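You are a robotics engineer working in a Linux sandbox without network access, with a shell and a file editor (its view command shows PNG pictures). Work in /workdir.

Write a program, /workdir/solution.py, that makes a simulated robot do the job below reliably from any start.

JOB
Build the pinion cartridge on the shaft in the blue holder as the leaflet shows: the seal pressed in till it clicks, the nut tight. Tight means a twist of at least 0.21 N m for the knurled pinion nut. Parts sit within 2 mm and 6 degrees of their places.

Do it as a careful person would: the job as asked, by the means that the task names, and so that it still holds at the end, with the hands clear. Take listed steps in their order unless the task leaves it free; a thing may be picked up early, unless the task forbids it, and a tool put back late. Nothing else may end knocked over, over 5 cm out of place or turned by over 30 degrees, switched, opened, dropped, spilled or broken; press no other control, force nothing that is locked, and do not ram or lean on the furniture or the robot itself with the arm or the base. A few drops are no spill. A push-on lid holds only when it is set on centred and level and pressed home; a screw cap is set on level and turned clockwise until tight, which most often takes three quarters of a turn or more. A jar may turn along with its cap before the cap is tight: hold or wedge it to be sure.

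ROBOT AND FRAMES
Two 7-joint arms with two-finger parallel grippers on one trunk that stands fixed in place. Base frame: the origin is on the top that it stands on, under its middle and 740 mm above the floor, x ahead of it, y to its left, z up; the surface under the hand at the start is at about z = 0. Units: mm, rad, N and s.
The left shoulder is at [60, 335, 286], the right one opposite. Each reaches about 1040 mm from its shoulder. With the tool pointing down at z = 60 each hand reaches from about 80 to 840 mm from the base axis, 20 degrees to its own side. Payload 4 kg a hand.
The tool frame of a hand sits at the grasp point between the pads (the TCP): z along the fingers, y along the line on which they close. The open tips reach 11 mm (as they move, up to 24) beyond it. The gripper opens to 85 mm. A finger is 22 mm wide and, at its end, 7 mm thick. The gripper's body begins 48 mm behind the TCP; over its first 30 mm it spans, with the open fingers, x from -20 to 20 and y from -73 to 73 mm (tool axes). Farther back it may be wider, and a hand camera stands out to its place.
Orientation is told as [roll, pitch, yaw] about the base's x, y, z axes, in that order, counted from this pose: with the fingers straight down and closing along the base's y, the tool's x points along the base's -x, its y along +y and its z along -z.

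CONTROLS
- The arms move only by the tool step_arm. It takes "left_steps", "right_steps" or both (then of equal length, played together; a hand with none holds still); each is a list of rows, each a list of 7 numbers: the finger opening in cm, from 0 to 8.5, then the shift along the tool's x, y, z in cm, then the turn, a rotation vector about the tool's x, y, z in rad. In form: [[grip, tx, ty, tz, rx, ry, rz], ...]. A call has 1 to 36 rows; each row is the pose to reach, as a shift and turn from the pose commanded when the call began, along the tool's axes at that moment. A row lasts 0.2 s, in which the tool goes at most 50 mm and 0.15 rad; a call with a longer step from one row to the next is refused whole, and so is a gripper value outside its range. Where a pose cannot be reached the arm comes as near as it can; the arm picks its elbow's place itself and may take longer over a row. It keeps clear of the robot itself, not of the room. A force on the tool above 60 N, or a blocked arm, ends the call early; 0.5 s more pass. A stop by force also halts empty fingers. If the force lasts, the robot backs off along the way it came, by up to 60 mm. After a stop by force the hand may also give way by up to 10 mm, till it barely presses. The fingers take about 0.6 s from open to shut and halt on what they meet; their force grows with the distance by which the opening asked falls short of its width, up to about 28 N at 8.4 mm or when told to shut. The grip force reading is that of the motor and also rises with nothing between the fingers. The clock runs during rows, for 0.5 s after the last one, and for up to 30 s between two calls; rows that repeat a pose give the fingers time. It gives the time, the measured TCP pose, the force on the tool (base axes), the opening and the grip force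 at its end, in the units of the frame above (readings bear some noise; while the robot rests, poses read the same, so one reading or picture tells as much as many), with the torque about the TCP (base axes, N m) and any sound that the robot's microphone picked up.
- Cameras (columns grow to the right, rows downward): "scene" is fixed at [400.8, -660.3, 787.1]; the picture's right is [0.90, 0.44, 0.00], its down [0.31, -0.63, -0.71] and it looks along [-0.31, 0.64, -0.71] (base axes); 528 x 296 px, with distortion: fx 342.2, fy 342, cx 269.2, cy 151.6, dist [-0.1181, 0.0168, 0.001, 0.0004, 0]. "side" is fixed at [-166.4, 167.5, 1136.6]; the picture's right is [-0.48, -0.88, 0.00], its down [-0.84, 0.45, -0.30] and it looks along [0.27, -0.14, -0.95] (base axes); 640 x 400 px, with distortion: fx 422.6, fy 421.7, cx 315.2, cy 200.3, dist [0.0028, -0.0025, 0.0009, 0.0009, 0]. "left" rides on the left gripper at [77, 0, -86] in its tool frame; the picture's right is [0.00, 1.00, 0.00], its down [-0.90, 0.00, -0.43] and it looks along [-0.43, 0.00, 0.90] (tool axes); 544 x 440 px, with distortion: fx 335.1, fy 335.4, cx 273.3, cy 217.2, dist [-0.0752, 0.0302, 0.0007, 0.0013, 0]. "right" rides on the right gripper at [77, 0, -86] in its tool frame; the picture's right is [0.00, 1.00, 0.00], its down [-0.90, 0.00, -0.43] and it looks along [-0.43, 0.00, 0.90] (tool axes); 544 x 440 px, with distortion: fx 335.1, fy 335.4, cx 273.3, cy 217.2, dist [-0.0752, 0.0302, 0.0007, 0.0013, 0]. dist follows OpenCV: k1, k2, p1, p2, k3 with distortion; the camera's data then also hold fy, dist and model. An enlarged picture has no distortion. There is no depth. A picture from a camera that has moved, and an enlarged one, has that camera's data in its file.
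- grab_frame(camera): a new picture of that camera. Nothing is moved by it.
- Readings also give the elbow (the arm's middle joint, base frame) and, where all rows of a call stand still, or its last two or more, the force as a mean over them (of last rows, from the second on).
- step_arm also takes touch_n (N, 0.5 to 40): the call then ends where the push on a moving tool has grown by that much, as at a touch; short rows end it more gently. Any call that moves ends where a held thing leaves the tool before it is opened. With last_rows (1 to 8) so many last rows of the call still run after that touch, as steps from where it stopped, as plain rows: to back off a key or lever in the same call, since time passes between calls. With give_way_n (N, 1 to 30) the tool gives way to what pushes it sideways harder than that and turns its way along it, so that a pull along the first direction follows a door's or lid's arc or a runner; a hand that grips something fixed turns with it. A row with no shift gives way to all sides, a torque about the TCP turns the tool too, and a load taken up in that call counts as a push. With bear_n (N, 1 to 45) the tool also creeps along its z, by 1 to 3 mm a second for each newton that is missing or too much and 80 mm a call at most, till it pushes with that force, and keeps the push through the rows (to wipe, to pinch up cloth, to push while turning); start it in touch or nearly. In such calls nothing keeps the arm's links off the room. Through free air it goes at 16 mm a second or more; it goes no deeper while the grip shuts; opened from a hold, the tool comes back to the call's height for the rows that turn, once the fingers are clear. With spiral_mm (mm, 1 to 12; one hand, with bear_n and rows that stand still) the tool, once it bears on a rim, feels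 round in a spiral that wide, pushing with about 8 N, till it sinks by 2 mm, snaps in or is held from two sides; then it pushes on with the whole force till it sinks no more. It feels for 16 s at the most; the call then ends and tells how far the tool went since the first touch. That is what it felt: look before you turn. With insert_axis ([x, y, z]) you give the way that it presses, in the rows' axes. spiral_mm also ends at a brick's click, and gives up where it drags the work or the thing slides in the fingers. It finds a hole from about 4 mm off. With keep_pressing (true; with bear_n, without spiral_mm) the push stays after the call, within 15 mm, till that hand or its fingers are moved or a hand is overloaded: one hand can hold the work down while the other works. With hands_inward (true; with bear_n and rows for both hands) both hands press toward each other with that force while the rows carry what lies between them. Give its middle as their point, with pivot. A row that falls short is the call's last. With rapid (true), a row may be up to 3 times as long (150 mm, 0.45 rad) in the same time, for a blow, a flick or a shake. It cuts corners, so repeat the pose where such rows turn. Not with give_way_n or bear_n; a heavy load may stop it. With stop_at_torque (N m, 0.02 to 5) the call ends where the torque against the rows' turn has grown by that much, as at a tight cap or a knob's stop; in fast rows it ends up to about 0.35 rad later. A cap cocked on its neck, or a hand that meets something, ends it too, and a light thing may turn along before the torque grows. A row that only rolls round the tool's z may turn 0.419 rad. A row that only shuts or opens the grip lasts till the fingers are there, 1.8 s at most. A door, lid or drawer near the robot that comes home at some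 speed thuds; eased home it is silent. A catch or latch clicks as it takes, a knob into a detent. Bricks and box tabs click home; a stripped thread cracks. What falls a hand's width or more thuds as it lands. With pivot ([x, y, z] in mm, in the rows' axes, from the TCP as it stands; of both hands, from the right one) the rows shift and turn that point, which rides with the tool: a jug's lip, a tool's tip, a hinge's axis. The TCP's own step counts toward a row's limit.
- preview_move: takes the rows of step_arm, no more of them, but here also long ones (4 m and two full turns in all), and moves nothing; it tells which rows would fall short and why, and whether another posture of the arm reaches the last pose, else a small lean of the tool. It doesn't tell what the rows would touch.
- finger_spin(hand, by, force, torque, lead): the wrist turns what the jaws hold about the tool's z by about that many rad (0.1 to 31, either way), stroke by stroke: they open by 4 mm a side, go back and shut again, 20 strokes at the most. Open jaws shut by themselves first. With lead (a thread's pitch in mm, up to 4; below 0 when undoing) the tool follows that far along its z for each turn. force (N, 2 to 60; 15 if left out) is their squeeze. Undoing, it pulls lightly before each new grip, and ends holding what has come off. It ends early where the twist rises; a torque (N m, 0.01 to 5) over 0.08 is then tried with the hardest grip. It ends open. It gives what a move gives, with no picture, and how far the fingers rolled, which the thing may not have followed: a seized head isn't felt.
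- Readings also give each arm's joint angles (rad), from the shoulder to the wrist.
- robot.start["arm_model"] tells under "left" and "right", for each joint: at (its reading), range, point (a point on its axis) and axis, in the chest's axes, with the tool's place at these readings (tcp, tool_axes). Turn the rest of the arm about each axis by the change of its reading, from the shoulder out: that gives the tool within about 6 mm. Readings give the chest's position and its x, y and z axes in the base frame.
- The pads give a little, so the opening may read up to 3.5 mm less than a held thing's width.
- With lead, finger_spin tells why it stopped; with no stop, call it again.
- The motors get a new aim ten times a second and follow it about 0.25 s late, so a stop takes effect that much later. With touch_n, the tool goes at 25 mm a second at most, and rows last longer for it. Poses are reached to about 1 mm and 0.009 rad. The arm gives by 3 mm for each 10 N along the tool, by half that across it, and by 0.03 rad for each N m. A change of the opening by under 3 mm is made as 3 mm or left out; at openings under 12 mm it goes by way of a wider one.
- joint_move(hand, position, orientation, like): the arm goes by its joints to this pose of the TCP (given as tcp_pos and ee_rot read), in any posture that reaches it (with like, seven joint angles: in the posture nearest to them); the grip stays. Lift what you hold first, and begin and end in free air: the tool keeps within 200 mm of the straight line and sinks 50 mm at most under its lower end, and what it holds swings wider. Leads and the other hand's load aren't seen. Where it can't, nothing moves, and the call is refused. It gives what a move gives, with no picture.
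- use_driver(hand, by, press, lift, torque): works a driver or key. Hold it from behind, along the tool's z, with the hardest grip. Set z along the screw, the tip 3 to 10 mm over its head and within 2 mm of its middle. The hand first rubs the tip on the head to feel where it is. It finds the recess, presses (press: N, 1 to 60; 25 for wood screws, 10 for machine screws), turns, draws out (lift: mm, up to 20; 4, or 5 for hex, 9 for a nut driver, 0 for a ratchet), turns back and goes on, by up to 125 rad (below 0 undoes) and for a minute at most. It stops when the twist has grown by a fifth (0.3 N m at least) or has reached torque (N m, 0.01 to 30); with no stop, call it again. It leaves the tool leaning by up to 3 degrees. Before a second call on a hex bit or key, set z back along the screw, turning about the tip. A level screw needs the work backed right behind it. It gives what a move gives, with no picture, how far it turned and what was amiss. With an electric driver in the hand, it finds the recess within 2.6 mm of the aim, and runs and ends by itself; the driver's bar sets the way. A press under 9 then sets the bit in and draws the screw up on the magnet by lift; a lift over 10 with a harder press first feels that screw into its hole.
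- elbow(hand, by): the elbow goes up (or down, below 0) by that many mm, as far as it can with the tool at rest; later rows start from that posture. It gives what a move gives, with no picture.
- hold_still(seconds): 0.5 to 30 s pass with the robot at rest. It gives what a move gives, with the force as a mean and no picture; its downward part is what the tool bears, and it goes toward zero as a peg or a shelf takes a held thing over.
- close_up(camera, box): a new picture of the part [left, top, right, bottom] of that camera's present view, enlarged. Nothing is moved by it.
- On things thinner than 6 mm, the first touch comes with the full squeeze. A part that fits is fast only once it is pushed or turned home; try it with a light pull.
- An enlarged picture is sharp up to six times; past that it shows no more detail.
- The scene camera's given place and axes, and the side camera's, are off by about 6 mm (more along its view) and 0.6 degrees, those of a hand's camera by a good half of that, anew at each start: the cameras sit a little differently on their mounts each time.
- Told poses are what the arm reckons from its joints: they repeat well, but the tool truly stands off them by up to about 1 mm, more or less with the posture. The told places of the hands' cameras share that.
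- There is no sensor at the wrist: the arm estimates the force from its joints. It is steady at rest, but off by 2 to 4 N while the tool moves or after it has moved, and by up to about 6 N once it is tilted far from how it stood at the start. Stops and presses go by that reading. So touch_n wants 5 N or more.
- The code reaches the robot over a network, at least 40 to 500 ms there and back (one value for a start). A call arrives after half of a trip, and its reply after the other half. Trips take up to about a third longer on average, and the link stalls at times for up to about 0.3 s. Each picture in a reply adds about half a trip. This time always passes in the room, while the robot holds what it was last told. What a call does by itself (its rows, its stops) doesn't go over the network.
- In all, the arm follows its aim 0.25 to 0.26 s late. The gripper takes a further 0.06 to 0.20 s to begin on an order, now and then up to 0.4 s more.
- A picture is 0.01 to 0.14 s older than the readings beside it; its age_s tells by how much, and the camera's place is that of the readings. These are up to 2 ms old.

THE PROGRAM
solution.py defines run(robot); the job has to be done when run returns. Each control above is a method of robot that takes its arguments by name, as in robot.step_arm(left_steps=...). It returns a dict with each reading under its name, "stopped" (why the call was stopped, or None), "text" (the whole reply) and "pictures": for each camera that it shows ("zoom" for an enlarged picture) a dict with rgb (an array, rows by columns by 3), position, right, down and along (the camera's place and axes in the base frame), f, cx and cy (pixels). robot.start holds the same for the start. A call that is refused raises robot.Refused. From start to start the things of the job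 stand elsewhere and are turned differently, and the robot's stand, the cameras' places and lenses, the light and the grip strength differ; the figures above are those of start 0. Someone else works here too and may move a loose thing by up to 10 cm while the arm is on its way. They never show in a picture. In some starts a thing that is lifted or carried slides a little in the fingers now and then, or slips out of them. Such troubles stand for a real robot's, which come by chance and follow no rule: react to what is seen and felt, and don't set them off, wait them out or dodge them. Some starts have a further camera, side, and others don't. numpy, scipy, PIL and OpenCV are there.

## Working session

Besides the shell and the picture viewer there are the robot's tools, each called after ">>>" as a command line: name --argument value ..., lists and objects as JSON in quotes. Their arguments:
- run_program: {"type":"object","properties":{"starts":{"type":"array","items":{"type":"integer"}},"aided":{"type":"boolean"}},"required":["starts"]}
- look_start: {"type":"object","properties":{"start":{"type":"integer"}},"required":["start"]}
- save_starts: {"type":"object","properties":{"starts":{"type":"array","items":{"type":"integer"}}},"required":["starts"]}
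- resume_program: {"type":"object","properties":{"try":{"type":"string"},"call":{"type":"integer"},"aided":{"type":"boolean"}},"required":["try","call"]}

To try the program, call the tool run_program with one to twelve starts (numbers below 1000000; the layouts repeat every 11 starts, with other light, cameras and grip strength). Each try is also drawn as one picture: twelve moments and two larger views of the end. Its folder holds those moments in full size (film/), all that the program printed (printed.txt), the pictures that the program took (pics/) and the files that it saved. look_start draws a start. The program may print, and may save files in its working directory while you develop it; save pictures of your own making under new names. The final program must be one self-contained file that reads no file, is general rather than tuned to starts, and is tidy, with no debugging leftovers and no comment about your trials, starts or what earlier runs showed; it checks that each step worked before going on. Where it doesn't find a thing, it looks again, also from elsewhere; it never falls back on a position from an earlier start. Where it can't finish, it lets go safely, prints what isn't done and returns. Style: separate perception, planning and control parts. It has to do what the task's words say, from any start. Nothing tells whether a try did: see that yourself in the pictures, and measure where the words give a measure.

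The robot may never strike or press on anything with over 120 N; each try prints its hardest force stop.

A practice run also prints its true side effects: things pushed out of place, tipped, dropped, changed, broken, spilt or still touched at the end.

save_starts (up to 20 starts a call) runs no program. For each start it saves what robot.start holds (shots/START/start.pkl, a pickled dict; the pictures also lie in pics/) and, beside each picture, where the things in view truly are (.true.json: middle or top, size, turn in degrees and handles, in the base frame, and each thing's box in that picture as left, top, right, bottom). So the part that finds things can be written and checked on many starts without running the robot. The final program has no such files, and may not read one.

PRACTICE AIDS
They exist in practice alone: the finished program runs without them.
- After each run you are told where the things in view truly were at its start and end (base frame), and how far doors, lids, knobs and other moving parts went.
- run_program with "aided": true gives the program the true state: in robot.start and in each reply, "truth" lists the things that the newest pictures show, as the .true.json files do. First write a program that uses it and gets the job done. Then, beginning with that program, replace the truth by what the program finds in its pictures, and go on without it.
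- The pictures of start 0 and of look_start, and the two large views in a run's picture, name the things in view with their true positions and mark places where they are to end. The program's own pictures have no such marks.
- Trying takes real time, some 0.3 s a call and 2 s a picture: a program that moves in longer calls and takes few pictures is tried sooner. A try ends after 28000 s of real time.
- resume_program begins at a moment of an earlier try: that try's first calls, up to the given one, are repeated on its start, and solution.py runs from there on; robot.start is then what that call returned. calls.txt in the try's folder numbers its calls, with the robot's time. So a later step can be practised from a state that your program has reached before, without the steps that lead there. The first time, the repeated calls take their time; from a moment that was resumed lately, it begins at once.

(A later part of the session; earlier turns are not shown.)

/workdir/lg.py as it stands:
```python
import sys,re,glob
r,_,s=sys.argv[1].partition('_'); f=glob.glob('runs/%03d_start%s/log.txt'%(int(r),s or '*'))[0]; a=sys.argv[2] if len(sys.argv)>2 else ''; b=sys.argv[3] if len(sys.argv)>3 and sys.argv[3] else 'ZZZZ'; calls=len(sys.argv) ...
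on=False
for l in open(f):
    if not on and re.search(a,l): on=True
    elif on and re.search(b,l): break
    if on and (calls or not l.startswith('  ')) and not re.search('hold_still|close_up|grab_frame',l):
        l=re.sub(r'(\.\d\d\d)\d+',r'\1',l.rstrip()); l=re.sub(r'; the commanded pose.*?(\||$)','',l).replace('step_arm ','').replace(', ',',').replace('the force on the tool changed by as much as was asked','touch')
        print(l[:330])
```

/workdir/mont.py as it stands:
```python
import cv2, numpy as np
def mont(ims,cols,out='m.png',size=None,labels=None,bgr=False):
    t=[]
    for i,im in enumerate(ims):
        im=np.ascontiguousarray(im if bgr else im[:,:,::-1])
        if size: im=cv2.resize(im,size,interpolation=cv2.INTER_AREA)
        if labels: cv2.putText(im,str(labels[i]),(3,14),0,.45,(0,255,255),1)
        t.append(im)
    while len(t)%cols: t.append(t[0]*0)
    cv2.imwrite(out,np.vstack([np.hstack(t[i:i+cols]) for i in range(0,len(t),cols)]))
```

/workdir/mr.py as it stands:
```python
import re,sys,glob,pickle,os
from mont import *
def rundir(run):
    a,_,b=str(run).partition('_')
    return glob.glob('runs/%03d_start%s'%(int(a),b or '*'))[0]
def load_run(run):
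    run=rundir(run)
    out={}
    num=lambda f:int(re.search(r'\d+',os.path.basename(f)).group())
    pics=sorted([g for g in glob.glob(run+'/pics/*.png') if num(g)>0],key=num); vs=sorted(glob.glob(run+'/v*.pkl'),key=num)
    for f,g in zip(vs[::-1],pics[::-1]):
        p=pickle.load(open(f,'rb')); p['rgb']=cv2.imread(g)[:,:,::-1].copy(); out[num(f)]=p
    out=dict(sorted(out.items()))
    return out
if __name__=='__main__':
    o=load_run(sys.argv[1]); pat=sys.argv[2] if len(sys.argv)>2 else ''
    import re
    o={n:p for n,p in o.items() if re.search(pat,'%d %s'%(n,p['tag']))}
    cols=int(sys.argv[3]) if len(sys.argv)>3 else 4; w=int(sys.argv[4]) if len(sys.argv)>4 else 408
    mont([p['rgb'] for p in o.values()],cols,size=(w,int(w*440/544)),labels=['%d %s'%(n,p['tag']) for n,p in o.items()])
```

>>> run_program --starts '[121,122,123,124,125,126,127,128,129,130,131]' --aided true

```text
start 121: the program ran to its end; ended at 970 s after 500 calls; force stops 0; side effects: none; picture: runs/035_start121/film.png
truly, at the start (base frame, mm): brass depth shim middle [57.0, 237.0, 16.0], turned -101.0 degrees; large bearing cone middle [201.0, 56.0, 8.0], turned -56.0 degrees; large bearing cup middle [142.0, 145.0, 7.0], turned -68.0 degrees; black spacer sleeve middle [163.0, 240.0, 11.0], turned -126.0 degrees; red bearing cage middle [319.0, 92.0, 30.0], turned -87.0 degrees; small bearing cup middle [164.0, -121.0, 6.0], turned -93.0 degrees; small bearing cone middle [151.0, -262.0, 8.0], turned -102.0 degrees; black oil slinger middle [45.0, 176.0, 16.0], turned -101.0 degrees; splined drive flange middle [256.0, -227.0, 13.0], turned -62.0 degrees; pinion washer middle [33.0, 119.0, 17.0], turned -101.0 degrees; green oil seal middle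 [90.0, -81.0, 6.0], turned -75.0 degrees; knurled pinion nut middle [159.0, -329.0, 8.0], turned -62.0 degrees; pinion leaflet middle [514.0, -67.0, 133.0], turned -84.0 degrees; white tray middle [305.0, 585.0, 13.0], turned -90.0 degrees; pinion shaft middle [180.0, -30.0, 70.0], turned -90.0 degrees
truly, at the end (base frame, mm): brass depth shim middle [180.0, -30.0, 39.0], turned -110.0 degrees; large bearing cone middle [180.0, -30.0, 47.0], turned -57.0 degrees; large bearing cup middle [180.0, -30.0, 49.0], turned -66.0 degrees; red bearing cage middle [180.0, -30.0, 74.0], turned -38.0 degrees; small bearing cone middle [180.0, -30.0, 85.0], turned -35.0 degrees; black oil slinger middle [180.0, -30.0, 93.0], turned -115.0 degrees; splined drive flange middle [180.0, -30.0, 106.0], turned -41.0 degrees; pinion washer middle [180.0, -30.0, 120.0], turned -104.0 degrees; green oil seal middle [180.0, -30.0, 101.0], turned -84.0 degrees; knurled pinion nut middle [180.0, -30.0, 129.0], turned 77.0 degrees; pinion shaft middle [180.0, -30.0, 70.0], turned -96.0 degrees; shim board middle [45.0, 176.0, 8.0], turned -101.0 degrees; pinion leaflet middle [514.0, -67.0, 133.0], turned -84.0 degrees
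Trying to fit the small bearing cup: the shaft's tip did not show clearly.
Trying to fit the drive flange: it is no longer where it was.
The cartridge is built.

start 122: the program ran to its end; ended at 109 s after 82 calls; force stops 0; side effects: none; picture: runs/035_start122/film.png
truly, at the start (base frame, mm): brass depth shim middle [33.0, -110.0, 16.0], turned -75.0 degrees; large bearing cone middle [146.0, -348.0, 8.0], turned -88.0 degrees; large bearing cup middle [232.0, -185.0, 7.0], turned -84.0 degrees; black spacer sleeve middle [232.0, -91.0, 11.0], turned -122.0 degrees; red bearing cage middle [251.0, -283.0, 30.0], turned -67.0 degrees; small bearing cup middle [211.0, -522.0, 6.0], turned -83.0 degrees; small bearing cone middle [124.0, -670.0, 8.0], turned -90.0 degrees; black oil slinger middle [49.0, -170.0, 16.0], turned -75.0 degrees; splined drive flange middle [265.0, -608.0, 13.0], turned -117.0 degrees; pinion washer middle [64.0, -226.0, 17.0], turned -75.0 degrees; green oil seal middle [57.0, -519.0, 6.0], turned -118.0 degrees; knurled pinion nut middle [4.0, -652.0, 8.0], turned -91.0 degrees; pinion leaflet middle [506.0, -463.0, 133.0], turned -83.0 degrees; pinion shaft middle [180.0, -430.0, 70.0], turned -90.0 degrees
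truly, at the end (base frame, mm): brass depth shim middle [27.0, -141.0, 12.0], turned 81.0 degrees; large bearing cone middle [146.0, -348.0, 8.0], turned -88.0 degrees; large bearing cup middle [232.0, -185.0, 7.0], turned -84.0 degrees; black spacer sleeve middle [232.0, -91.0, 11.0], turned -122.0 degrees; red bearing cage middle [251.0, -283.0, 30.0], turned -67.0 degrees; small bearing cup middle [211.0, -522.0, 6.0], turned -83.0 degrees; small bearing cone middle [124.0, -670.0, 8.0], turned -90.0 degrees; black oil slinger middle [47.0, -170.0, 16.0], turned -76.0 degrees; splined drive flange middle [265.0, -608.0, 13.0], turned -117.0 degrees; pinion washer middle [61.0, -226.0, 17.0], turned -76.0 degrees; green oil seal middle [57.0, -519.0, 6.0], turned -118.0 degrees; knurled pinion nut middle [4.0, -652.0, 8.0], turned -91.0 degrees; shim board middle [45.0, -169.0, 8.0], turned -76.0 degrees; pinion shaft middle [180.0, -430.0, 70.0], turned -90.0 degrees; white tray middle [305.0, 185.0, 13.0], turned -90.0 degrees
Trying to fit the brass shim: the fingers closed to 20 mm, which is not its width.
Trying to fit the brass shim: the brass shim slipped out of the fingers.
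Trying to fit the brass shim: no arm can get there.
Trying to fit the brass shim: no arm can get there.
Trying to fit the brass shim: no arm can get there.
Trying to fit the brass shim: no arm can get there.
Trying to fit the brass shim: no arm can get there.
Trying to fit the brass shim: no arm can get there.
Not done: fit the brass shim, fit the large bearing cone, fit the large bearing cup, fit the spacer sleeve, fit the bearing cage, fit the small bearing cup, fit the small bearing cone, fit the oil slinger, fit the oil seal, press the seal in, fit the drive flange, fit the washer, fit the nut, tighten the nut.

start 123: the program ran to its end; ended at 904 s after 582 calls; force stops 0; side effects: none; picture: runs/035_start123/film.png
truly, at the start (base frame, mm): brass depth shim middle [223.0, -292.0, 16.0], turned 81.0 degrees; large bearing cone middle [250.0, -22.0, 8.0], turned 69.0 degrees; large bearing cup middle [138.0, -144.0, 7.0], turned 74.0 degrees; black spacer sleeve middle [52.0, -219.0, 11.0], turned 116.0 degrees; red bearing cage middle [-5.0, -131.0, 30.0], turned 99.0 degrees; small bearing cup middle [113.0, 74.0, 6.0], turned 93.0 degrees; small bearing cone middle [163.0, 234.0, 8.0], turned 112.0 degrees; black oil slinger middle [233.0, -230.0, 16.0], turned 81.0 degrees; splined drive flange middle [-16.0, 129.0, 13.0], turned 100.0 degrees; pinion washer middle [241.0, -173.0, 17.0], turned 81.0 degrees; green oil seal middle [222.0, 143.0, 6.0], turned 98.0 degrees; knurled pinion nut middle [315.0, 121.0, 8.0], turned 66.0 degrees
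truly, at the end (base frame, mm): brass depth shim middle [120.0, -20.0, 39.0], turned 43.0 degrees; large bearing cone middle [120.0, -20.0, 47.0], turned 56.0 degrees; large bearing cup middle [120.0, -20.0, 49.0], turned 59.0 degrees; black spacer sleeve middle [120.0, -20.0, 66.0], turned 111.0 degrees; red bearing cage middle [120.0, -21.0, 74.0], turned 89.0 degrees; small bearing cup middle [120.0, -20.0, 84.0], turned 101.0 degrees; small bearing cone middle [120.0, -20.0, 85.0], turned 33.0 degrees; black oil slinger middle [225.0, -264.0, 12.0], turned 75.0 degrees; splined drive flange middle [-16.0, 129.0, 13.0], turned 100.0 degrees; pinion washer middle [236.0, -187.0, 17.0], turned 85.0 degrees; green oil seal middle [222.0, 143.0, 6.0], turned 98.0 degrees; knurled pinion nut middle [315.0, 121.0, 8.0], turned 66.0 degrees; shim board middle [230.0, -245.0, 8.0], turned 85.0 degrees; pinion shaft middle [120.0, -20.0, 70.0], turned 90.0 degrees
Trying to fit the oil slinger: the fingers closed to 24 mm, which is not its width.
Trying to fit the oil slinger: it was not found.
Trying to fit the oil slinger: it was not found.
Trying to fit the oil slinger: the fingers met something on the way down.
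Trying to fit the oil slinger: it was not found.
Trying to fit the oil slinger: the fingers closed to 25 mm, which is not its width.
Trying to fit the oil slinger: the fingers met something on the way down.
Trying to fit the oil slinger: the fingers met something on the way down.
Not done: fit the oil slinger, fit the oil seal, press the seal in, fit the drive flange, fit the washer, fit the nut, tighten the nut.

start 124: the program ran to its end; ended at 847 s after 451 calls; force stops 0; side effects: none; picture: runs/035_start124/film.png
truly, at the start (base frame, mm): brass depth shim middle [315.0, -193.0, 16.0], turned 83.0 degrees; large bearing cone middle [323.0, 5.0, 8.0], turned 78.0 degrees; large bearing cup middle [90.0, -76.0, 7.0], turned 118.0 degrees; black spacer sleeve middle [147.0, -293.0, 11.0], turned 117.0 degrees; red bearing cage middle [101.0, -188.0, 30.0], turned 96.0 degrees; small bearing cup middle [202.0, 110.0, 6.0], turned 106.0 degrees; small bearing cone middle [124.0, 195.0, 8.0], turned 96.0 degrees; black oil slinger middle [323.0, -131.0, 16.0], turned 83.0 degrees; splined drive flange middle [9.0, 193.0, 13.0], turned 113.0 degrees; pinion washer middle [330.0, -74.0, 17.0], turned 83.0 degrees; green oil seal middle [285.0, 208.0, 6.0], turned 95.0 degrees; knurled pinion nut middle [283.0, 274.0, 8.0], turned 104.0 degrees; shim board middle [323.0, -131.0, 8.0], turned 83.0 degrees; pinion shaft middle [170.0, 30.0, 70.0], turned 90.0 degrees
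truly, at the end (base frame, mm): brass depth shim middle [170.0, 30.0, 39.0], turned 106.0 degrees; large bearing cone middle [170.0, 30.0, 47.0], turned 53.0 degrees; large bearing cup middle [170.0, 30.0, 49.0], turned 112.0 degrees; black spacer sleeve middle [170.0, 30.0, 66.0], turned 74.0 degrees; red bearing cage middle [170.0, 30.0, 74.0], turned 69.0 degrees; small bearing cup middle [170.0, 30.0, 83.0], turned 66.0 degrees; small bearing cone middle [170.0, 30.0, 85.0], turned 88.0 degrees; black oil slinger middle [170.0, 30.0, 93.0], turned 80.0 degrees; splined drive flange middle [170.0, 30.0, 106.0], turned 77.0 degrees; pinion washer middle [170.0, 30.0, 120.0], turned 77.0 degrees; green oil seal middle [170.0, 30.0, 101.0], turned 110.0 degrees; knurled pinion nut middle [170.0, 30.0, 129.0], turned -136.0 degrees; pinion shaft middle [170.0, 30.0, 70.0], turned 81.0 degrees; shim board middle [323.0, -131.0, 8.0], turned 83.0 degrees; pinion leaflet middle [-159.0, -25.0, 133.0], turned 89.0 degrees
The cartridge is built.

start 125: the program ran to its end; ended at 1076 s after 551 calls; force stops 0; side effects: none; picture: runs/035_start125/film.png
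truly, at the start (base frame, mm): brass depth shim middle [57.0, -105.0, 16.0], turned -88.0 degrees; large bearing cone middle [140.0, -233.0, 8.0], turned -102.0 degrees; large bearing cup middle [246.0, -100.0, 7.0], turned -108.0 degrees; black spacer sleeve middle [271.0, 12.0, 11.0], turned -52.0 degrees; red bearing cage middle [241.0, -213.0, 30.0], turned -89.0 degrees; small bearing cup middle [246.0, -427.0, 6.0], turned -59.0 degrees; small bearing cone middle [140.0, -547.0, 8.0], turned -82.0 degrees; black oil slinger middle [59.0, -167.0, 16.0], turned -88.0 degrees; pinion washer middle [61.0, -225.0, 17.0], turned -88.0 degrees; green oil seal middle [62.0, -436.0, 6.0], turned -59.0 degrees; knurled pinion nut middle [11.0, -598.0, 8.0], turned -126.0 degrees; pinion leaflet middle [458.0, -408.0, 133.0], turned -77.0 degrees; pinion shaft middle [180.0, -330.0, 70.0], turned -90.0 degrees
truly, at the end (base frame, mm): large bearing cone middle [180.0, -330.0, 47.0], turned -144.0 degrees; large bearing cup middle [180.0, -330.0, 49.0], turned -101.0 degrees; black spacer sleeve middle [180.0, -330.0, 66.0], turned -66.0 degrees; red bearing cage middle [180.0, -330.0, 73.0], turned -99.0 degrees; small bearing cup middle [180.0, -330.0, 83.0], turned -87.0 degrees; small bearing cone middle [180.0, -330.0, 85.0], turned -100.0 degrees; black oil slinger middle [180.0, -330.0, 93.0], turned -72.0 degrees; splined drive flange middle [180.0, -330.0, 106.0], turned -162.0 degrees; pinion washer middle [180.0, -330.0, 120.0], turned -69.0 degrees; green oil seal middle [180.0, -330.0, 101.0], turned 11.0 degrees; knurled pinion nut middle [180.0, -330.0, 129.0], turned 74.0 degrees; pinion shaft middle [180.0, -330.0, 70.0], turned -98.0 degrees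; shim board middle [59.0, -167.0, 8.0], turned -88.0 degrees; pinion leaflet middle [458.0, -408.0, 133.0], turned -77.0 degrees
Trying to fit the large bearing cone: the large bearing cone slipped out of the fingers.
Trying to fit the small bearing cup: it sat too high and was nudged down.
Trying to fit the drive flange: the drive flange slipped out of the fingers.
The cartridge is built.

start 126: the program ran to its end; ended at 872 s after 469 calls; force stops 0; side effects: none; picture: runs/035_start126/film.png
truly, at the start (base frame, mm): brass depth shim middle [246.0, -166.0, 16.0], turned 101.0 degrees; large bearing cone middle [261.0, 38.0, 8.0], turned 51.0 degrees; large bearing cup middle [21.0, -220.0, 7.0], turned 99.0 degrees; black spacer sleeve middle [185.0, -234.0, 11.0], turned 84.0 degrees; red bearing cage middle [-6.0, -107.0, 30.0], turned 86.0 degrees; small bearing cup middle [164.0, 153.0, 6.0], turned 103.0 degrees; small bearing cone middle [170.0, 279.0, 8.0], turned 115.0 degrees; black oil slinger middle [234.0, -106.0, 16.0], turned 101.0 degrees; splined drive flange middle [47.0, 208.0, 13.0], turned 121.0 degrees; pinion washer middle [224.0, -49.0, 17.0], turned 101.0 degrees; green oil seal middle [270.0, 138.0, 6.0], turned 110.0 degrees; knurled pinion nut middle [263.0, 318.0, 8.0], turned 83.0 degrees; shim board middle [234.0, -106.0, 8.0], turned 101.0 degrees; pinion shaft middle [120.0, 30.0, 70.0], turned 90.0 degrees
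truly, at the end (base frame, mm): brass depth shim middle [120.0, 30.0, 39.0], turned 82.0 degrees; large bearing cone middle [120.0, 30.0, 47.0], turned 16.0 degrees; large bearing cup middle [120.0, 30.0, 49.0], turned 73.0 degrees; black spacer sleeve middle [120.0, 30.0, 66.0], turned 48.0 degrees; red bearing cage middle [120.0, 30.0, 74.0], turned 104.0 degrees; small bearing cup middle [120.0, 30.0, 83.0], turned 126.0 degrees; small bearing cone middle [120.0, 30.0, 85.0], turned 136.0 degrees; black oil slinger middle [120.0, 30.0, 93.0], turned 64.0 degrees; splined drive flange middle [120.0, 30.0, 106.0], turned 138.0 degrees; pinion washer middle [120.0, 30.0, 120.0], turned 90.0 degrees; green oil seal middle [120.0, 30.0, 101.0], turned 122.0 degrees; knurled pinion nut middle [120.0, 30.0, 129.0], turned -46.0 degrees; pinion shaft middle [120.0, 30.0, 70.0], turned 82.0 degrees; shim board middle [234.0, -106.0, 8.0], turned 101.0 degrees; pinion leaflet middle [-216.0, -23.0, 133.0], turned 92.0 degrees
The cartridge is built.

start 127: the program ran to its end; ended at 1098 s after 699 calls; force stops 0; side effects: none; picture: runs/035_start127/film.png
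truly, at the start (base frame, mm): brass depth shim middle [274.0, -258.0, 16.0], turned 82.0 degrees; large bearing cone middle [175.0, -83.0, 8.0], turned 83.0 degrees; large bearing cup middle [193.0, -181.0, 7.0], turned 99.0 degrees; black spacer sleeve middle [12.0, -257.0, 11.0], turned 80.0 degrees; red bearing cage middle [58.0, -151.0, 30.0], turned 73.0 degrees; small bearing cup middle [236.0, 33.0, 6.0], turned 104.0 degrees; small bearing cone middle [165.0, 270.0, 8.0], turned 104.0 degrees; black oil slinger middle [283.0, -196.0, 16.0], turned 82.0 degrees; splined drive flange middle [75.0, 185.0, 13.0], turned 90.0 degrees; pinion washer middle [291.0, -139.0, 17.0], turned 82.0 degrees; green oil seal middle [188.0, 194.0, 6.0], turned 86.0 degrees; knurled pinion nut middle [152.0, 333.0, 8.0], turned 86.0 degrees; shim board middle [283.0, -196.0, 8.0], turned 82.0 degrees
truly, at the end (base frame, mm): brass depth shim middle [120.0, 30.0, 39.0], turned 77.0 degrees; large bearing cone middle [120.0, 30.0, 47.0], turned 84.0 degrees; large bearing cup middle [120.0, 30.0, 49.0], turned 69.0 degrees; red bearing cage middle [120.0, 30.0, 74.0], turned 80.0 degrees; small bearing cup middle [120.0, 30.0, 84.0], turned 102.0 degrees; small bearing cone middle [120.0, 30.0, 85.0], turned 131.0 degrees; black oil slinger middle [120.0, 30.0, 93.0], turned 75.0 degrees; splined drive flange middle [75.0, 185.0, 13.0], turned 90.0 degrees; pinion washer middle [291.0, -139.0, 17.0], turned 82.0 degrees; green oil seal middle [119.0, 29.0, 107.0], turned 115.0 degrees; knurled pinion nut middle [152.0, 333.0, 8.0], turned 86.0 degrees; pinion shaft middle [120.0, 30.0, 70.0], turned 90.0 degrees; pinion leaflet middle [-209.0, -33.0, 133.0], turned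 96.0 degrees; shim board middle [283.0, -196.0, 8.0], turned 82.0 degrees
Trying to fit the spacer sleeve: it is no longer where it was.
Trying to fit the oil seal: it does not sit in the fingers as it should.
Trying to fit the oil seal: it is no longer where it was.
Trying to fit the oil seal: it was not found.
Trying to fit the oil seal: it was not found.
Trying to fit the oil seal: it was not found.
Trying to fit the oil seal: it was not found.
Trying to fit the oil seal: it was not found.
Trying to fit the oil seal: it was not found.
Not done: fit the oil seal, press the seal in, fit the drive flange, fit the washer, fit the nut, tighten the nut.

start 128: the program ran to its end; ended at 621 s after 423 calls; force stops 0; side effects: none; picture: runs/035_start128/film.png
truly, at the start (base frame, mm): brass depth shim middle [341.0, -322.0, 16.0], turned 87.0 degrees; large bearing cone middle [269.0, -73.0, 8.0], turned 72.0 degrees; large bearing cup middle [169.0, -187.0, 7.0], turned 71.0 degrees; black spacer sleeve middle [198.0, -349.0, 11.0], turned 126.0 degrees; red bearing cage middle [56.0, -189.0, 30.0], turned 70.0 degrees; small bearing cup middle [154.0, 67.0, 6.0], turned 63.0 degrees; small bearing cone middle [75.0, 228.0, 8.0], turned 95.0 degrees; black oil slinger middle [345.0, -260.0, 16.0], turned 87.0 degrees; splined drive flange middle [40.0, 129.0, 13.0], turned 77.0 degrees; pinion washer middle [349.0, -202.0, 17.0], turned 87.0 degrees; green oil seal middle [273.0, 104.0, 6.0], turned 109.0 degrees; knurled pinion nut middle [198.0, 291.0, 8.0], turned 92.0 degrees; shim board middle [345.0, -260.0, 8.0], turned 87.0 degrees
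truly, at the end (base frame, mm): brass depth shim middle [170.0, -20.0, 39.0], turned 121.0 degrees; large bearing cone middle [170.0, -20.0, 47.0], turned 54.0 degrees; large bearing cup middle [171.0, -20.0, 49.0], turned 53.0 degrees; black spacer sleeve middle [170.0, -20.0, 66.0], turned 99.0 degrees; red bearing cage middle [171.0, -19.0, 74.0], turned 63.0 degrees; small bearing cup middle [171.0, -19.0, 89.0], turned 86.0 degrees; small bearing cone middle [170.0, -20.0, 95.0], turned -5.0 degrees; black oil slinger middle [345.0, -260.0, 16.0], turned 87.0 degrees; splined drive flange middle [40.0, 129.0, 13.0], turned 77.0 degrees; pinion washer middle [349.0, -202.0, 17.0], turned 87.0 degrees; green oil seal middle [273.0, 104.0, 6.0], turned 109.0 degrees; knurled pinion nut middle [198.0, 291.0, 8.0], turned 92.0 degrees; pinion shaft middle [170.0, -20.0, 70.0], turned 90.0 degrees; shim board middle [345.0, -260.0, 8.0], turned 87.0 degrees; pinion leaflet middle [-174.0, -31.0, 133.0], turned 92.0 degrees
Trying to fit the small bearing cup: it sat too high and was nudged down.
Trying to fit the small bearing cup: it was not found.
Trying to fit the small bearing cone: it sat too high and was nudged down.
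Trying to fit the small bearing cone: it sat too high and was nudged down.
Trying to fit the small bearing cone: it sat too high and was nudged down.
Trying to fit the small bearing cone: it sat too high and was nudged down.
Trying to fit the small bearing cone: it sat too high and was nudged down.
Trying to fit the small bearing cone: it sat too high and was nudged down.
Trying to fit the small bearing cone: it sat too high and was nudged down.
Trying to fit the small bearing cone: it sat too high and was nudged down.
Not done: fit the small bearing cone, fit the oil slinger, fit the oil seal, press the seal in, fit the drive flange, fit the washer, fit the nut, tighten the nut.

start 129: the program ran to its end; ended at 979 s after 496 calls; force stops 0; side effects: none; picture: runs/035_start129/film.png
truly, at the start (base frame, mm): brass depth shim middle [294.0, -203.0, 16.0], turned 86.0 degrees; large bearing cone middle [284.0, 15.0, 8.0], turned 93.0 degrees; large bearing cup middle [185.0, -135.0, 7.0], turned 78.0 degrees; black spacer sleeve middle [277.0, -264.0, 11.0], turned 100.0 degrees; red bearing cage middle [20.0, -148.0, 30.0], turned 107.0 degrees; small bearing cup middle [113.0, 160.0, 6.0], turned 115.0 degrees; small bearing cone middle [181.0, 285.0, 8.0], turned 121.0 degrees; black oil slinger middle [298.0, -142.0, 16.0], turned 86.0 degrees; splined drive flange middle [14.0, 99.0, 13.0], turned 56.0 degrees; pinion washer middle [302.0, -84.0, 17.0], turned 86.0 degrees; green oil seal middle [231.0, 89.0, 6.0], turned 88.0 degrees; knurled pinion nut middle [315.0, 205.0, 8.0], turned 98.0 degrees; shim board middle [298.0, -142.0, 8.0], turned 86.0 degrees; pinion shaft middle [120.0, 30.0, 70.0], turned 90.0 degrees
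truly, at the end (base frame, mm): brass depth shim middle [120.0, 30.0, 39.0], turned -98.0 degrees; large bearing cone middle [120.0, 30.0, 47.0], turned 61.0 degrees; large bearing cup middle [120.0, 30.0, 49.0], turned 57.0 degrees; black spacer sleeve middle [120.0, 30.0, 66.0], turned 34.0 degrees; red bearing cage middle [120.0, 30.0, 74.0], turned 79.0 degrees; small bearing cup middle [120.0, 30.0, 83.0], turned 136.0 degrees; small bearing cone middle [120.0, 30.0, 85.0], turned 136.0 degrees; black oil slinger middle [120.0, 30.0, 93.0], turned 108.0 degrees; splined drive flange middle [120.0, 30.0, 106.0], turned 18.0 degrees; pinion washer middle [120.0, 30.0, 120.0], turned 106.0 degrees; green oil seal middle [120.0, 30.0, 101.0], turned 84.0 degrees; knurled pinion nut middle [120.0, 30.0, 129.0], turned -46.0 degrees; pinion shaft middle [120.0, 30.0, 70.0], turned 81.0 degrees; pinion leaflet middle [-204.0, 22.0, 133.0], turned 94.0 degrees; shim board middle [298.0, -142.0, 8.0], turned 86.0 degrees
Trying to fit the small bearing cup: it sat too high and was nudged down.
The cartridge is built.

start 130: the program ran to its end; ended at 1042 s after 477 calls; force stops 0; side effects: none; picture: runs/035_start130/film.png
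truly, at the start (base frame, mm): brass depth shim middle [266.0, -231.0, 16.0], turned 76.0 degrees; large bearing cone middle [169.0, -152.0, 8.0], turned 120.0 degrees; large bearing cup middle [31.0, -109.0, 7.0], turned 89.0 degrees; black spacer sleeve middle [170.0, -234.0, 11.0], turned 68.0 degrees; red bearing cage middle [26.0, -227.0, 30.0], turned 92.0 degrees; small bearing cup middle [235.0, 0.0, 6.0], turned 102.0 degrees; small bearing cone middle [55.0, 201.0, 8.0], turned 99.0 degrees; black oil slinger middle [281.0, -171.0, 16.0], turned 76.0 degrees; splined drive flange middle [13.0, 117.0, 13.0], turned 118.0 degrees; pinion washer middle [294.0, -114.0, 17.0], turned 76.0 degrees; green oil seal middle [254.0, 167.0, 6.0], turned 104.0 degrees; knurled pinion nut middle [175.0, 161.0, 8.0], turned 93.0 degrees
truly, at the end (base frame, mm): brass depth shim middle [120.0, -20.0, 39.0], turned 37.0 degrees; large bearing cone middle [120.0, -20.0, 47.0], turned 102.0 degrees; large bearing cup middle [120.0, -20.0, 49.0], turned 82.0 degrees; black spacer sleeve middle [121.0, -20.0, 66.0], turned 31.0 degrees; red bearing cage middle [120.0, -20.0, 74.0], turned 33.0 degrees; small bearing cup middle [120.0, -20.0, 83.0], turned 86.0 degrees; small bearing cone middle [120.0, -20.0, 85.0], turned 154.0 degrees; black oil slinger middle [120.0, -20.0, 93.0], turned 63.0 degrees; splined drive flange middle [120.0, -20.0, 106.0], turned 80.0 degrees; pinion washer middle [120.0, -20.0, 120.0], turned 91.0 degrees; green oil seal middle [120.0, -20.0, 101.0], turned 118.0 degrees; knurled pinion nut middle [120.0, -20.0, 129.0], turned -88.0 degrees; pinion shaft middle [120.0, -20.0, 70.0], turned 84.0 degrees; shim board middle [281.0, -171.0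, 8.0], turned 76.0 degrees; pinion leaflet middle [-179.0, -46.0, 133.0], turned 89.0 degrees
Trying to fit the large bearing cone: it is no longer where it was.
The cartridge is built.

start 131: the program ran to its end; ended at 638 s after 378 calls; force stops 0; side effects: none; picture: runs/035_start131/film.png
truly, at the start (base frame, mm): brass depth shim middle [319.0, -270.0, 16.0], turned 73.0 degrees; large bearing cone middle [190.0, -173.0, 8.0], turned 84.0 degrees; large bearing cup middle [225.0, -259.0, 7.0], turned 89.0 degrees; black spacer sleeve middle [316.0, -349.0, 11.0], turned 84.0 degrees; red bearing cage middle [43.0, -132.0, 30.0], turned 74.0 degrees; small bearing cup middle [171.0, 142.0, 6.0], turned 92.0 degrees; small bearing cone middle [85.0, 226.0, 8.0], turned 60.0 degrees; black oil slinger middle [336.0, -211.0, 16.0], turned 73.0 degrees; splined drive flange middle [21.0, 126.0, 13.0], turned 103.0 degrees; pinion washer middle [353.0, -155.0, 17.0], turned 73.0 degrees; green oil seal middle [341.0, 76.0, 6.0], turned 108.0 degrees; knurled pinion nut middle [271.0, 236.0, 8.0], turned 65.0 degrees; shim board middle [336.0, -211.0, 8.0], turned 73.0 degrees
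truly, at the end (base frame, mm): brass depth shim middle [170.0, -20.0, 39.0], turned 109.0 degrees; large bearing cone middle [171.0, -20.0, 47.0], turned 81.0 degrees; large bearing cup middle [171.0, -20.0, 49.0], turned 153.0 degrees; black spacer sleeve middle [171.0, -20.0, 66.0], turned 152.0 degrees; red bearing cage middle [171.0, -21.0, 74.0], turned 94.0 degrees; small bearing cup middle [171.0, -21.0, 89.0], turned 48.0 degrees; small bearing cone middle [170.0, -20.0, 95.0], turned -38.0 degrees; black oil slinger middle [336.0, -211.0, 16.0], turned 73.0 degrees; splined drive flange middle [21.0, 126.0, 13.0], turned 103.0 degrees; pinion washer middle [353.0, -155.0, 17.0], turned 73.0 degrees; green oil seal middle [341.0, 76.0, 6.0], turned 108.0 degrees; knurled pinion nut middle [271.0, 236.0, 8.0], turned 65.0 degrees; pinion shaft middle [170.0, -20.0, 70.0], turned 90.0 degrees; shim board middle [336.0, -211.0, 8.0], turned 73.0 degrees; pinion leaflet middle [-170.0, -41.0, 133.0], turned 86.0 degrees
Trying to fit the large bearing cone: it is no longer where it was.
Trying to fit the small bearing cone: it sat too high and was nudged down.
Trying to fit the small bearing cone: it sat too high and was nudged down.
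Trying to fit the small bearing cone: it sat too high and was nudged down.
Trying to fit the small bearing cone: it sat too high and was nudged down.
Trying to fit the small bearing cone: it sat too high and was nudged down.
Trying to fit the small bearing cone: it sat too high and was nudged down.
Trying to fit the small bearing cone: it sat too high and was nudged down.
Trying to fit the small bearing cone: it sat too high and was nudged down.
Not done: fit the small bearing cone, fit the oil slinger, fit the oil seal, press the seal in, fit the drive flange, fit the washer, fit the nut, tighten the nut.
```

```bash
cd /workdir; python3 lg.py 35_122 'calibrated' '' c | cut -c1-260 | head -60; python3 mr.py 35_122 'brass shim' 4 400
```

```text
calibrated left 6 [-0.943,-0.323,3.795,-0.001,0.002,-0.001] [180.37,-429.16,132.01] 6
   49 left  t 65.9 [232.1,-379.8,233.9] [-0.002,0.702,0.787] F [-0.3,-0.2,-0.8] w 52.4 0.0
   50 joint_move left  t 67.7 [233.3,-292.6,295.4] [-0.091,0.602,0.661] F [-1.4,-0.1,-0.2] w 52.4 0.1
   51 joint_move left  t 70.6 [42.2,-110.4,82.5] [-0.002,0.525,0.253] F [-2.2,1.6,0.2] w 52.4 0.0
pick left 0.255 0.524 2.519 [1.25,0.66,0.0,1.93,-0.81,0.76,2.29]
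    truth 53 [[33.0,-110.0,16.0],-75.0,0,[15.0,16.0]]
loose [34.33,-109.67,15.53] 0.978 [0.990,0.970]
   54 left  t 73.1 [43.0,-107.4,48.8] [0.0,0.525,0.253] F [-1.1,0.7,-0.1] w 52.4 0.1
   55 left {'touch_n': 6.0} t 74.5 [42.9,-107.4,34.1] [0.0,0.525,0.253] F [-0.7,0.7,0.0] w 52.4 0.1
    truth 57 [[33.0,-110.0,16.0],-75.0,0,[15.0,16.0]]
loose [34.29,-109.76,15.88] 0.985 [0.990,0.980]
   58 left  t 77.1 [42.8,-107.3,34.1] [0.0,0.525,0.253] F [-1.9,1.1,0.1] w 20.3 0.1 stopped in row 2 (left hand): the held thing left the tool
TROUBLE fit the brass shim the fingers closed to 20 mm,which is not its width
   59 left  t 79.1 [43.2,-107.1,195.5] [-0.003,0.524,0.253] F [-0.7,0.0,-1.0] w 20.3 0.2
   60 left  t 81.1 [42.9,-107.0,194.8] [0.0,0.526,0.253] F [-1.2,-0.1,-0.8] w 85.1 0.1
   61 joint_move left  t 82.9 [139.4,-91.5,275.8] [-0.005,0.368,0.099] F [-1.2,1.2,0.2] w 85.1 0.1
    truth 63 [[29.0,-115.0,16.0],-69.0,0,[15.0,16.0]]
survey left [97.71,-95.69,379.26] None
    truth 64 [[29.0,-115.0,16.0],-69.0,0,[15.0,16.0]]
recognise [30.16,-114.94,15.0] brass shim 0.973 [0.990,0.990] 12.522
   65 left  t 87.5 [138.9,-91.6,275.3] [-0.004,0.368,0.099] F [-1.2,1.1,0.2] w 52.4 0.0
   66 joint_move left  t 89.5 [38.9,-115.6,81.9] [0.003,0.524,-0.092] F [-0.5,0.0,1.5] w 52.4 0.1
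pick left -0.094 0.524 2.975 [1.29,0.74,0.0,1.73,-0.6,0.97,2.37]
    truth 68 [[29.0,-115.0,16.0],-69.0,0,[15.0,16.0]]
loose [30.47,-115.18,15.59] 0.985 [0.990,0.980]
   69 left  t 92.0 [39.4,-116.2,49.2] [0.003,0.524,-0.092] F [-1.3,1.4,0.7] w 52.4 0.1
   70 left {'touch_n': 6.0} t 93.4 [39.6,-116.2,34.3] [0.003,0.524,-0.09] F [-1.8,1.1,0.0] w 52.4 0.1
    truth 72 [[29.0,-115.0,16.0],-69.0,0,[15.0,16.0]]
loose [30.25,-115.26,16.07] 0.986 [0.990,0.980]
   73 left  t 96.3 [39.6,-116.2,35.4] [0.002,0.524,-0.092] F [-2.4,1.2,4.6] w 36.4 31.1
   74 left  t 98.3 [39.1,-116.5,48.9] [0.002,0.524,-0.092] F [-1.0,0.9,1.3] w 36.0 30.7
   75 left  t 100.2 [39.0,-115.6,82.0] [0.002,0.522,-0.092] F [-1.4,0.5,-1.2] w 20.3 0.0 stopped in row 7 (left hand): the held thing left the tool
TROUBLE fit the brass shim the brass shim slipped out of the fingers
   76 left  t 101.7 [39.0,-115.5,81.9] [0.002,0.522,-0.092] F [-1.6,0.5,-1.1] w 52.4 0.0
   77 left  t 103.3 [39.6,-115.0,195.1] [0.0,0.52,-0.092] F [-0.8,1.8,0.3] w 52.4 0.1
   78 left  t 105.3 [39.5,-115.1,194.5] [0.002,0.522,-0.092] F [-0.3,2.5,-0.3] w 85.1 0.1
   79 joint_move left  t 107.0 [108.7,-111.5,265.5] [-0.002,0.199,-0.049] F [-0.8,0.1,-0.4] w 85.1 0.1
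    truth 81 [[27.0,-141.0,12.0],81.0,162,[3.0,21.0]]
survey left [50.15,-108.87,360.72] None
    truth 82 [[27.0,-141.0,12.0],81.0,162,[3.0,21.0]]
recognise [27.77,-140.77,15.0] brass shim 0.733 [0.709,0.870] 8.372
RELAY None
TROUBLE fit the brass shim no arm can get there
RELAY None
TROUBLE fit the brass shim no arm can get there
RELAY None
TROUBLE fit the brass shim no arm can get there
RELAY None
TROUBLE fit the brass shim no arm can get there
RELAY None
TROUBLE fit the brass shim no arm can get there
RELAY None
TROUBLE fit the brass shim no arm can get there
```

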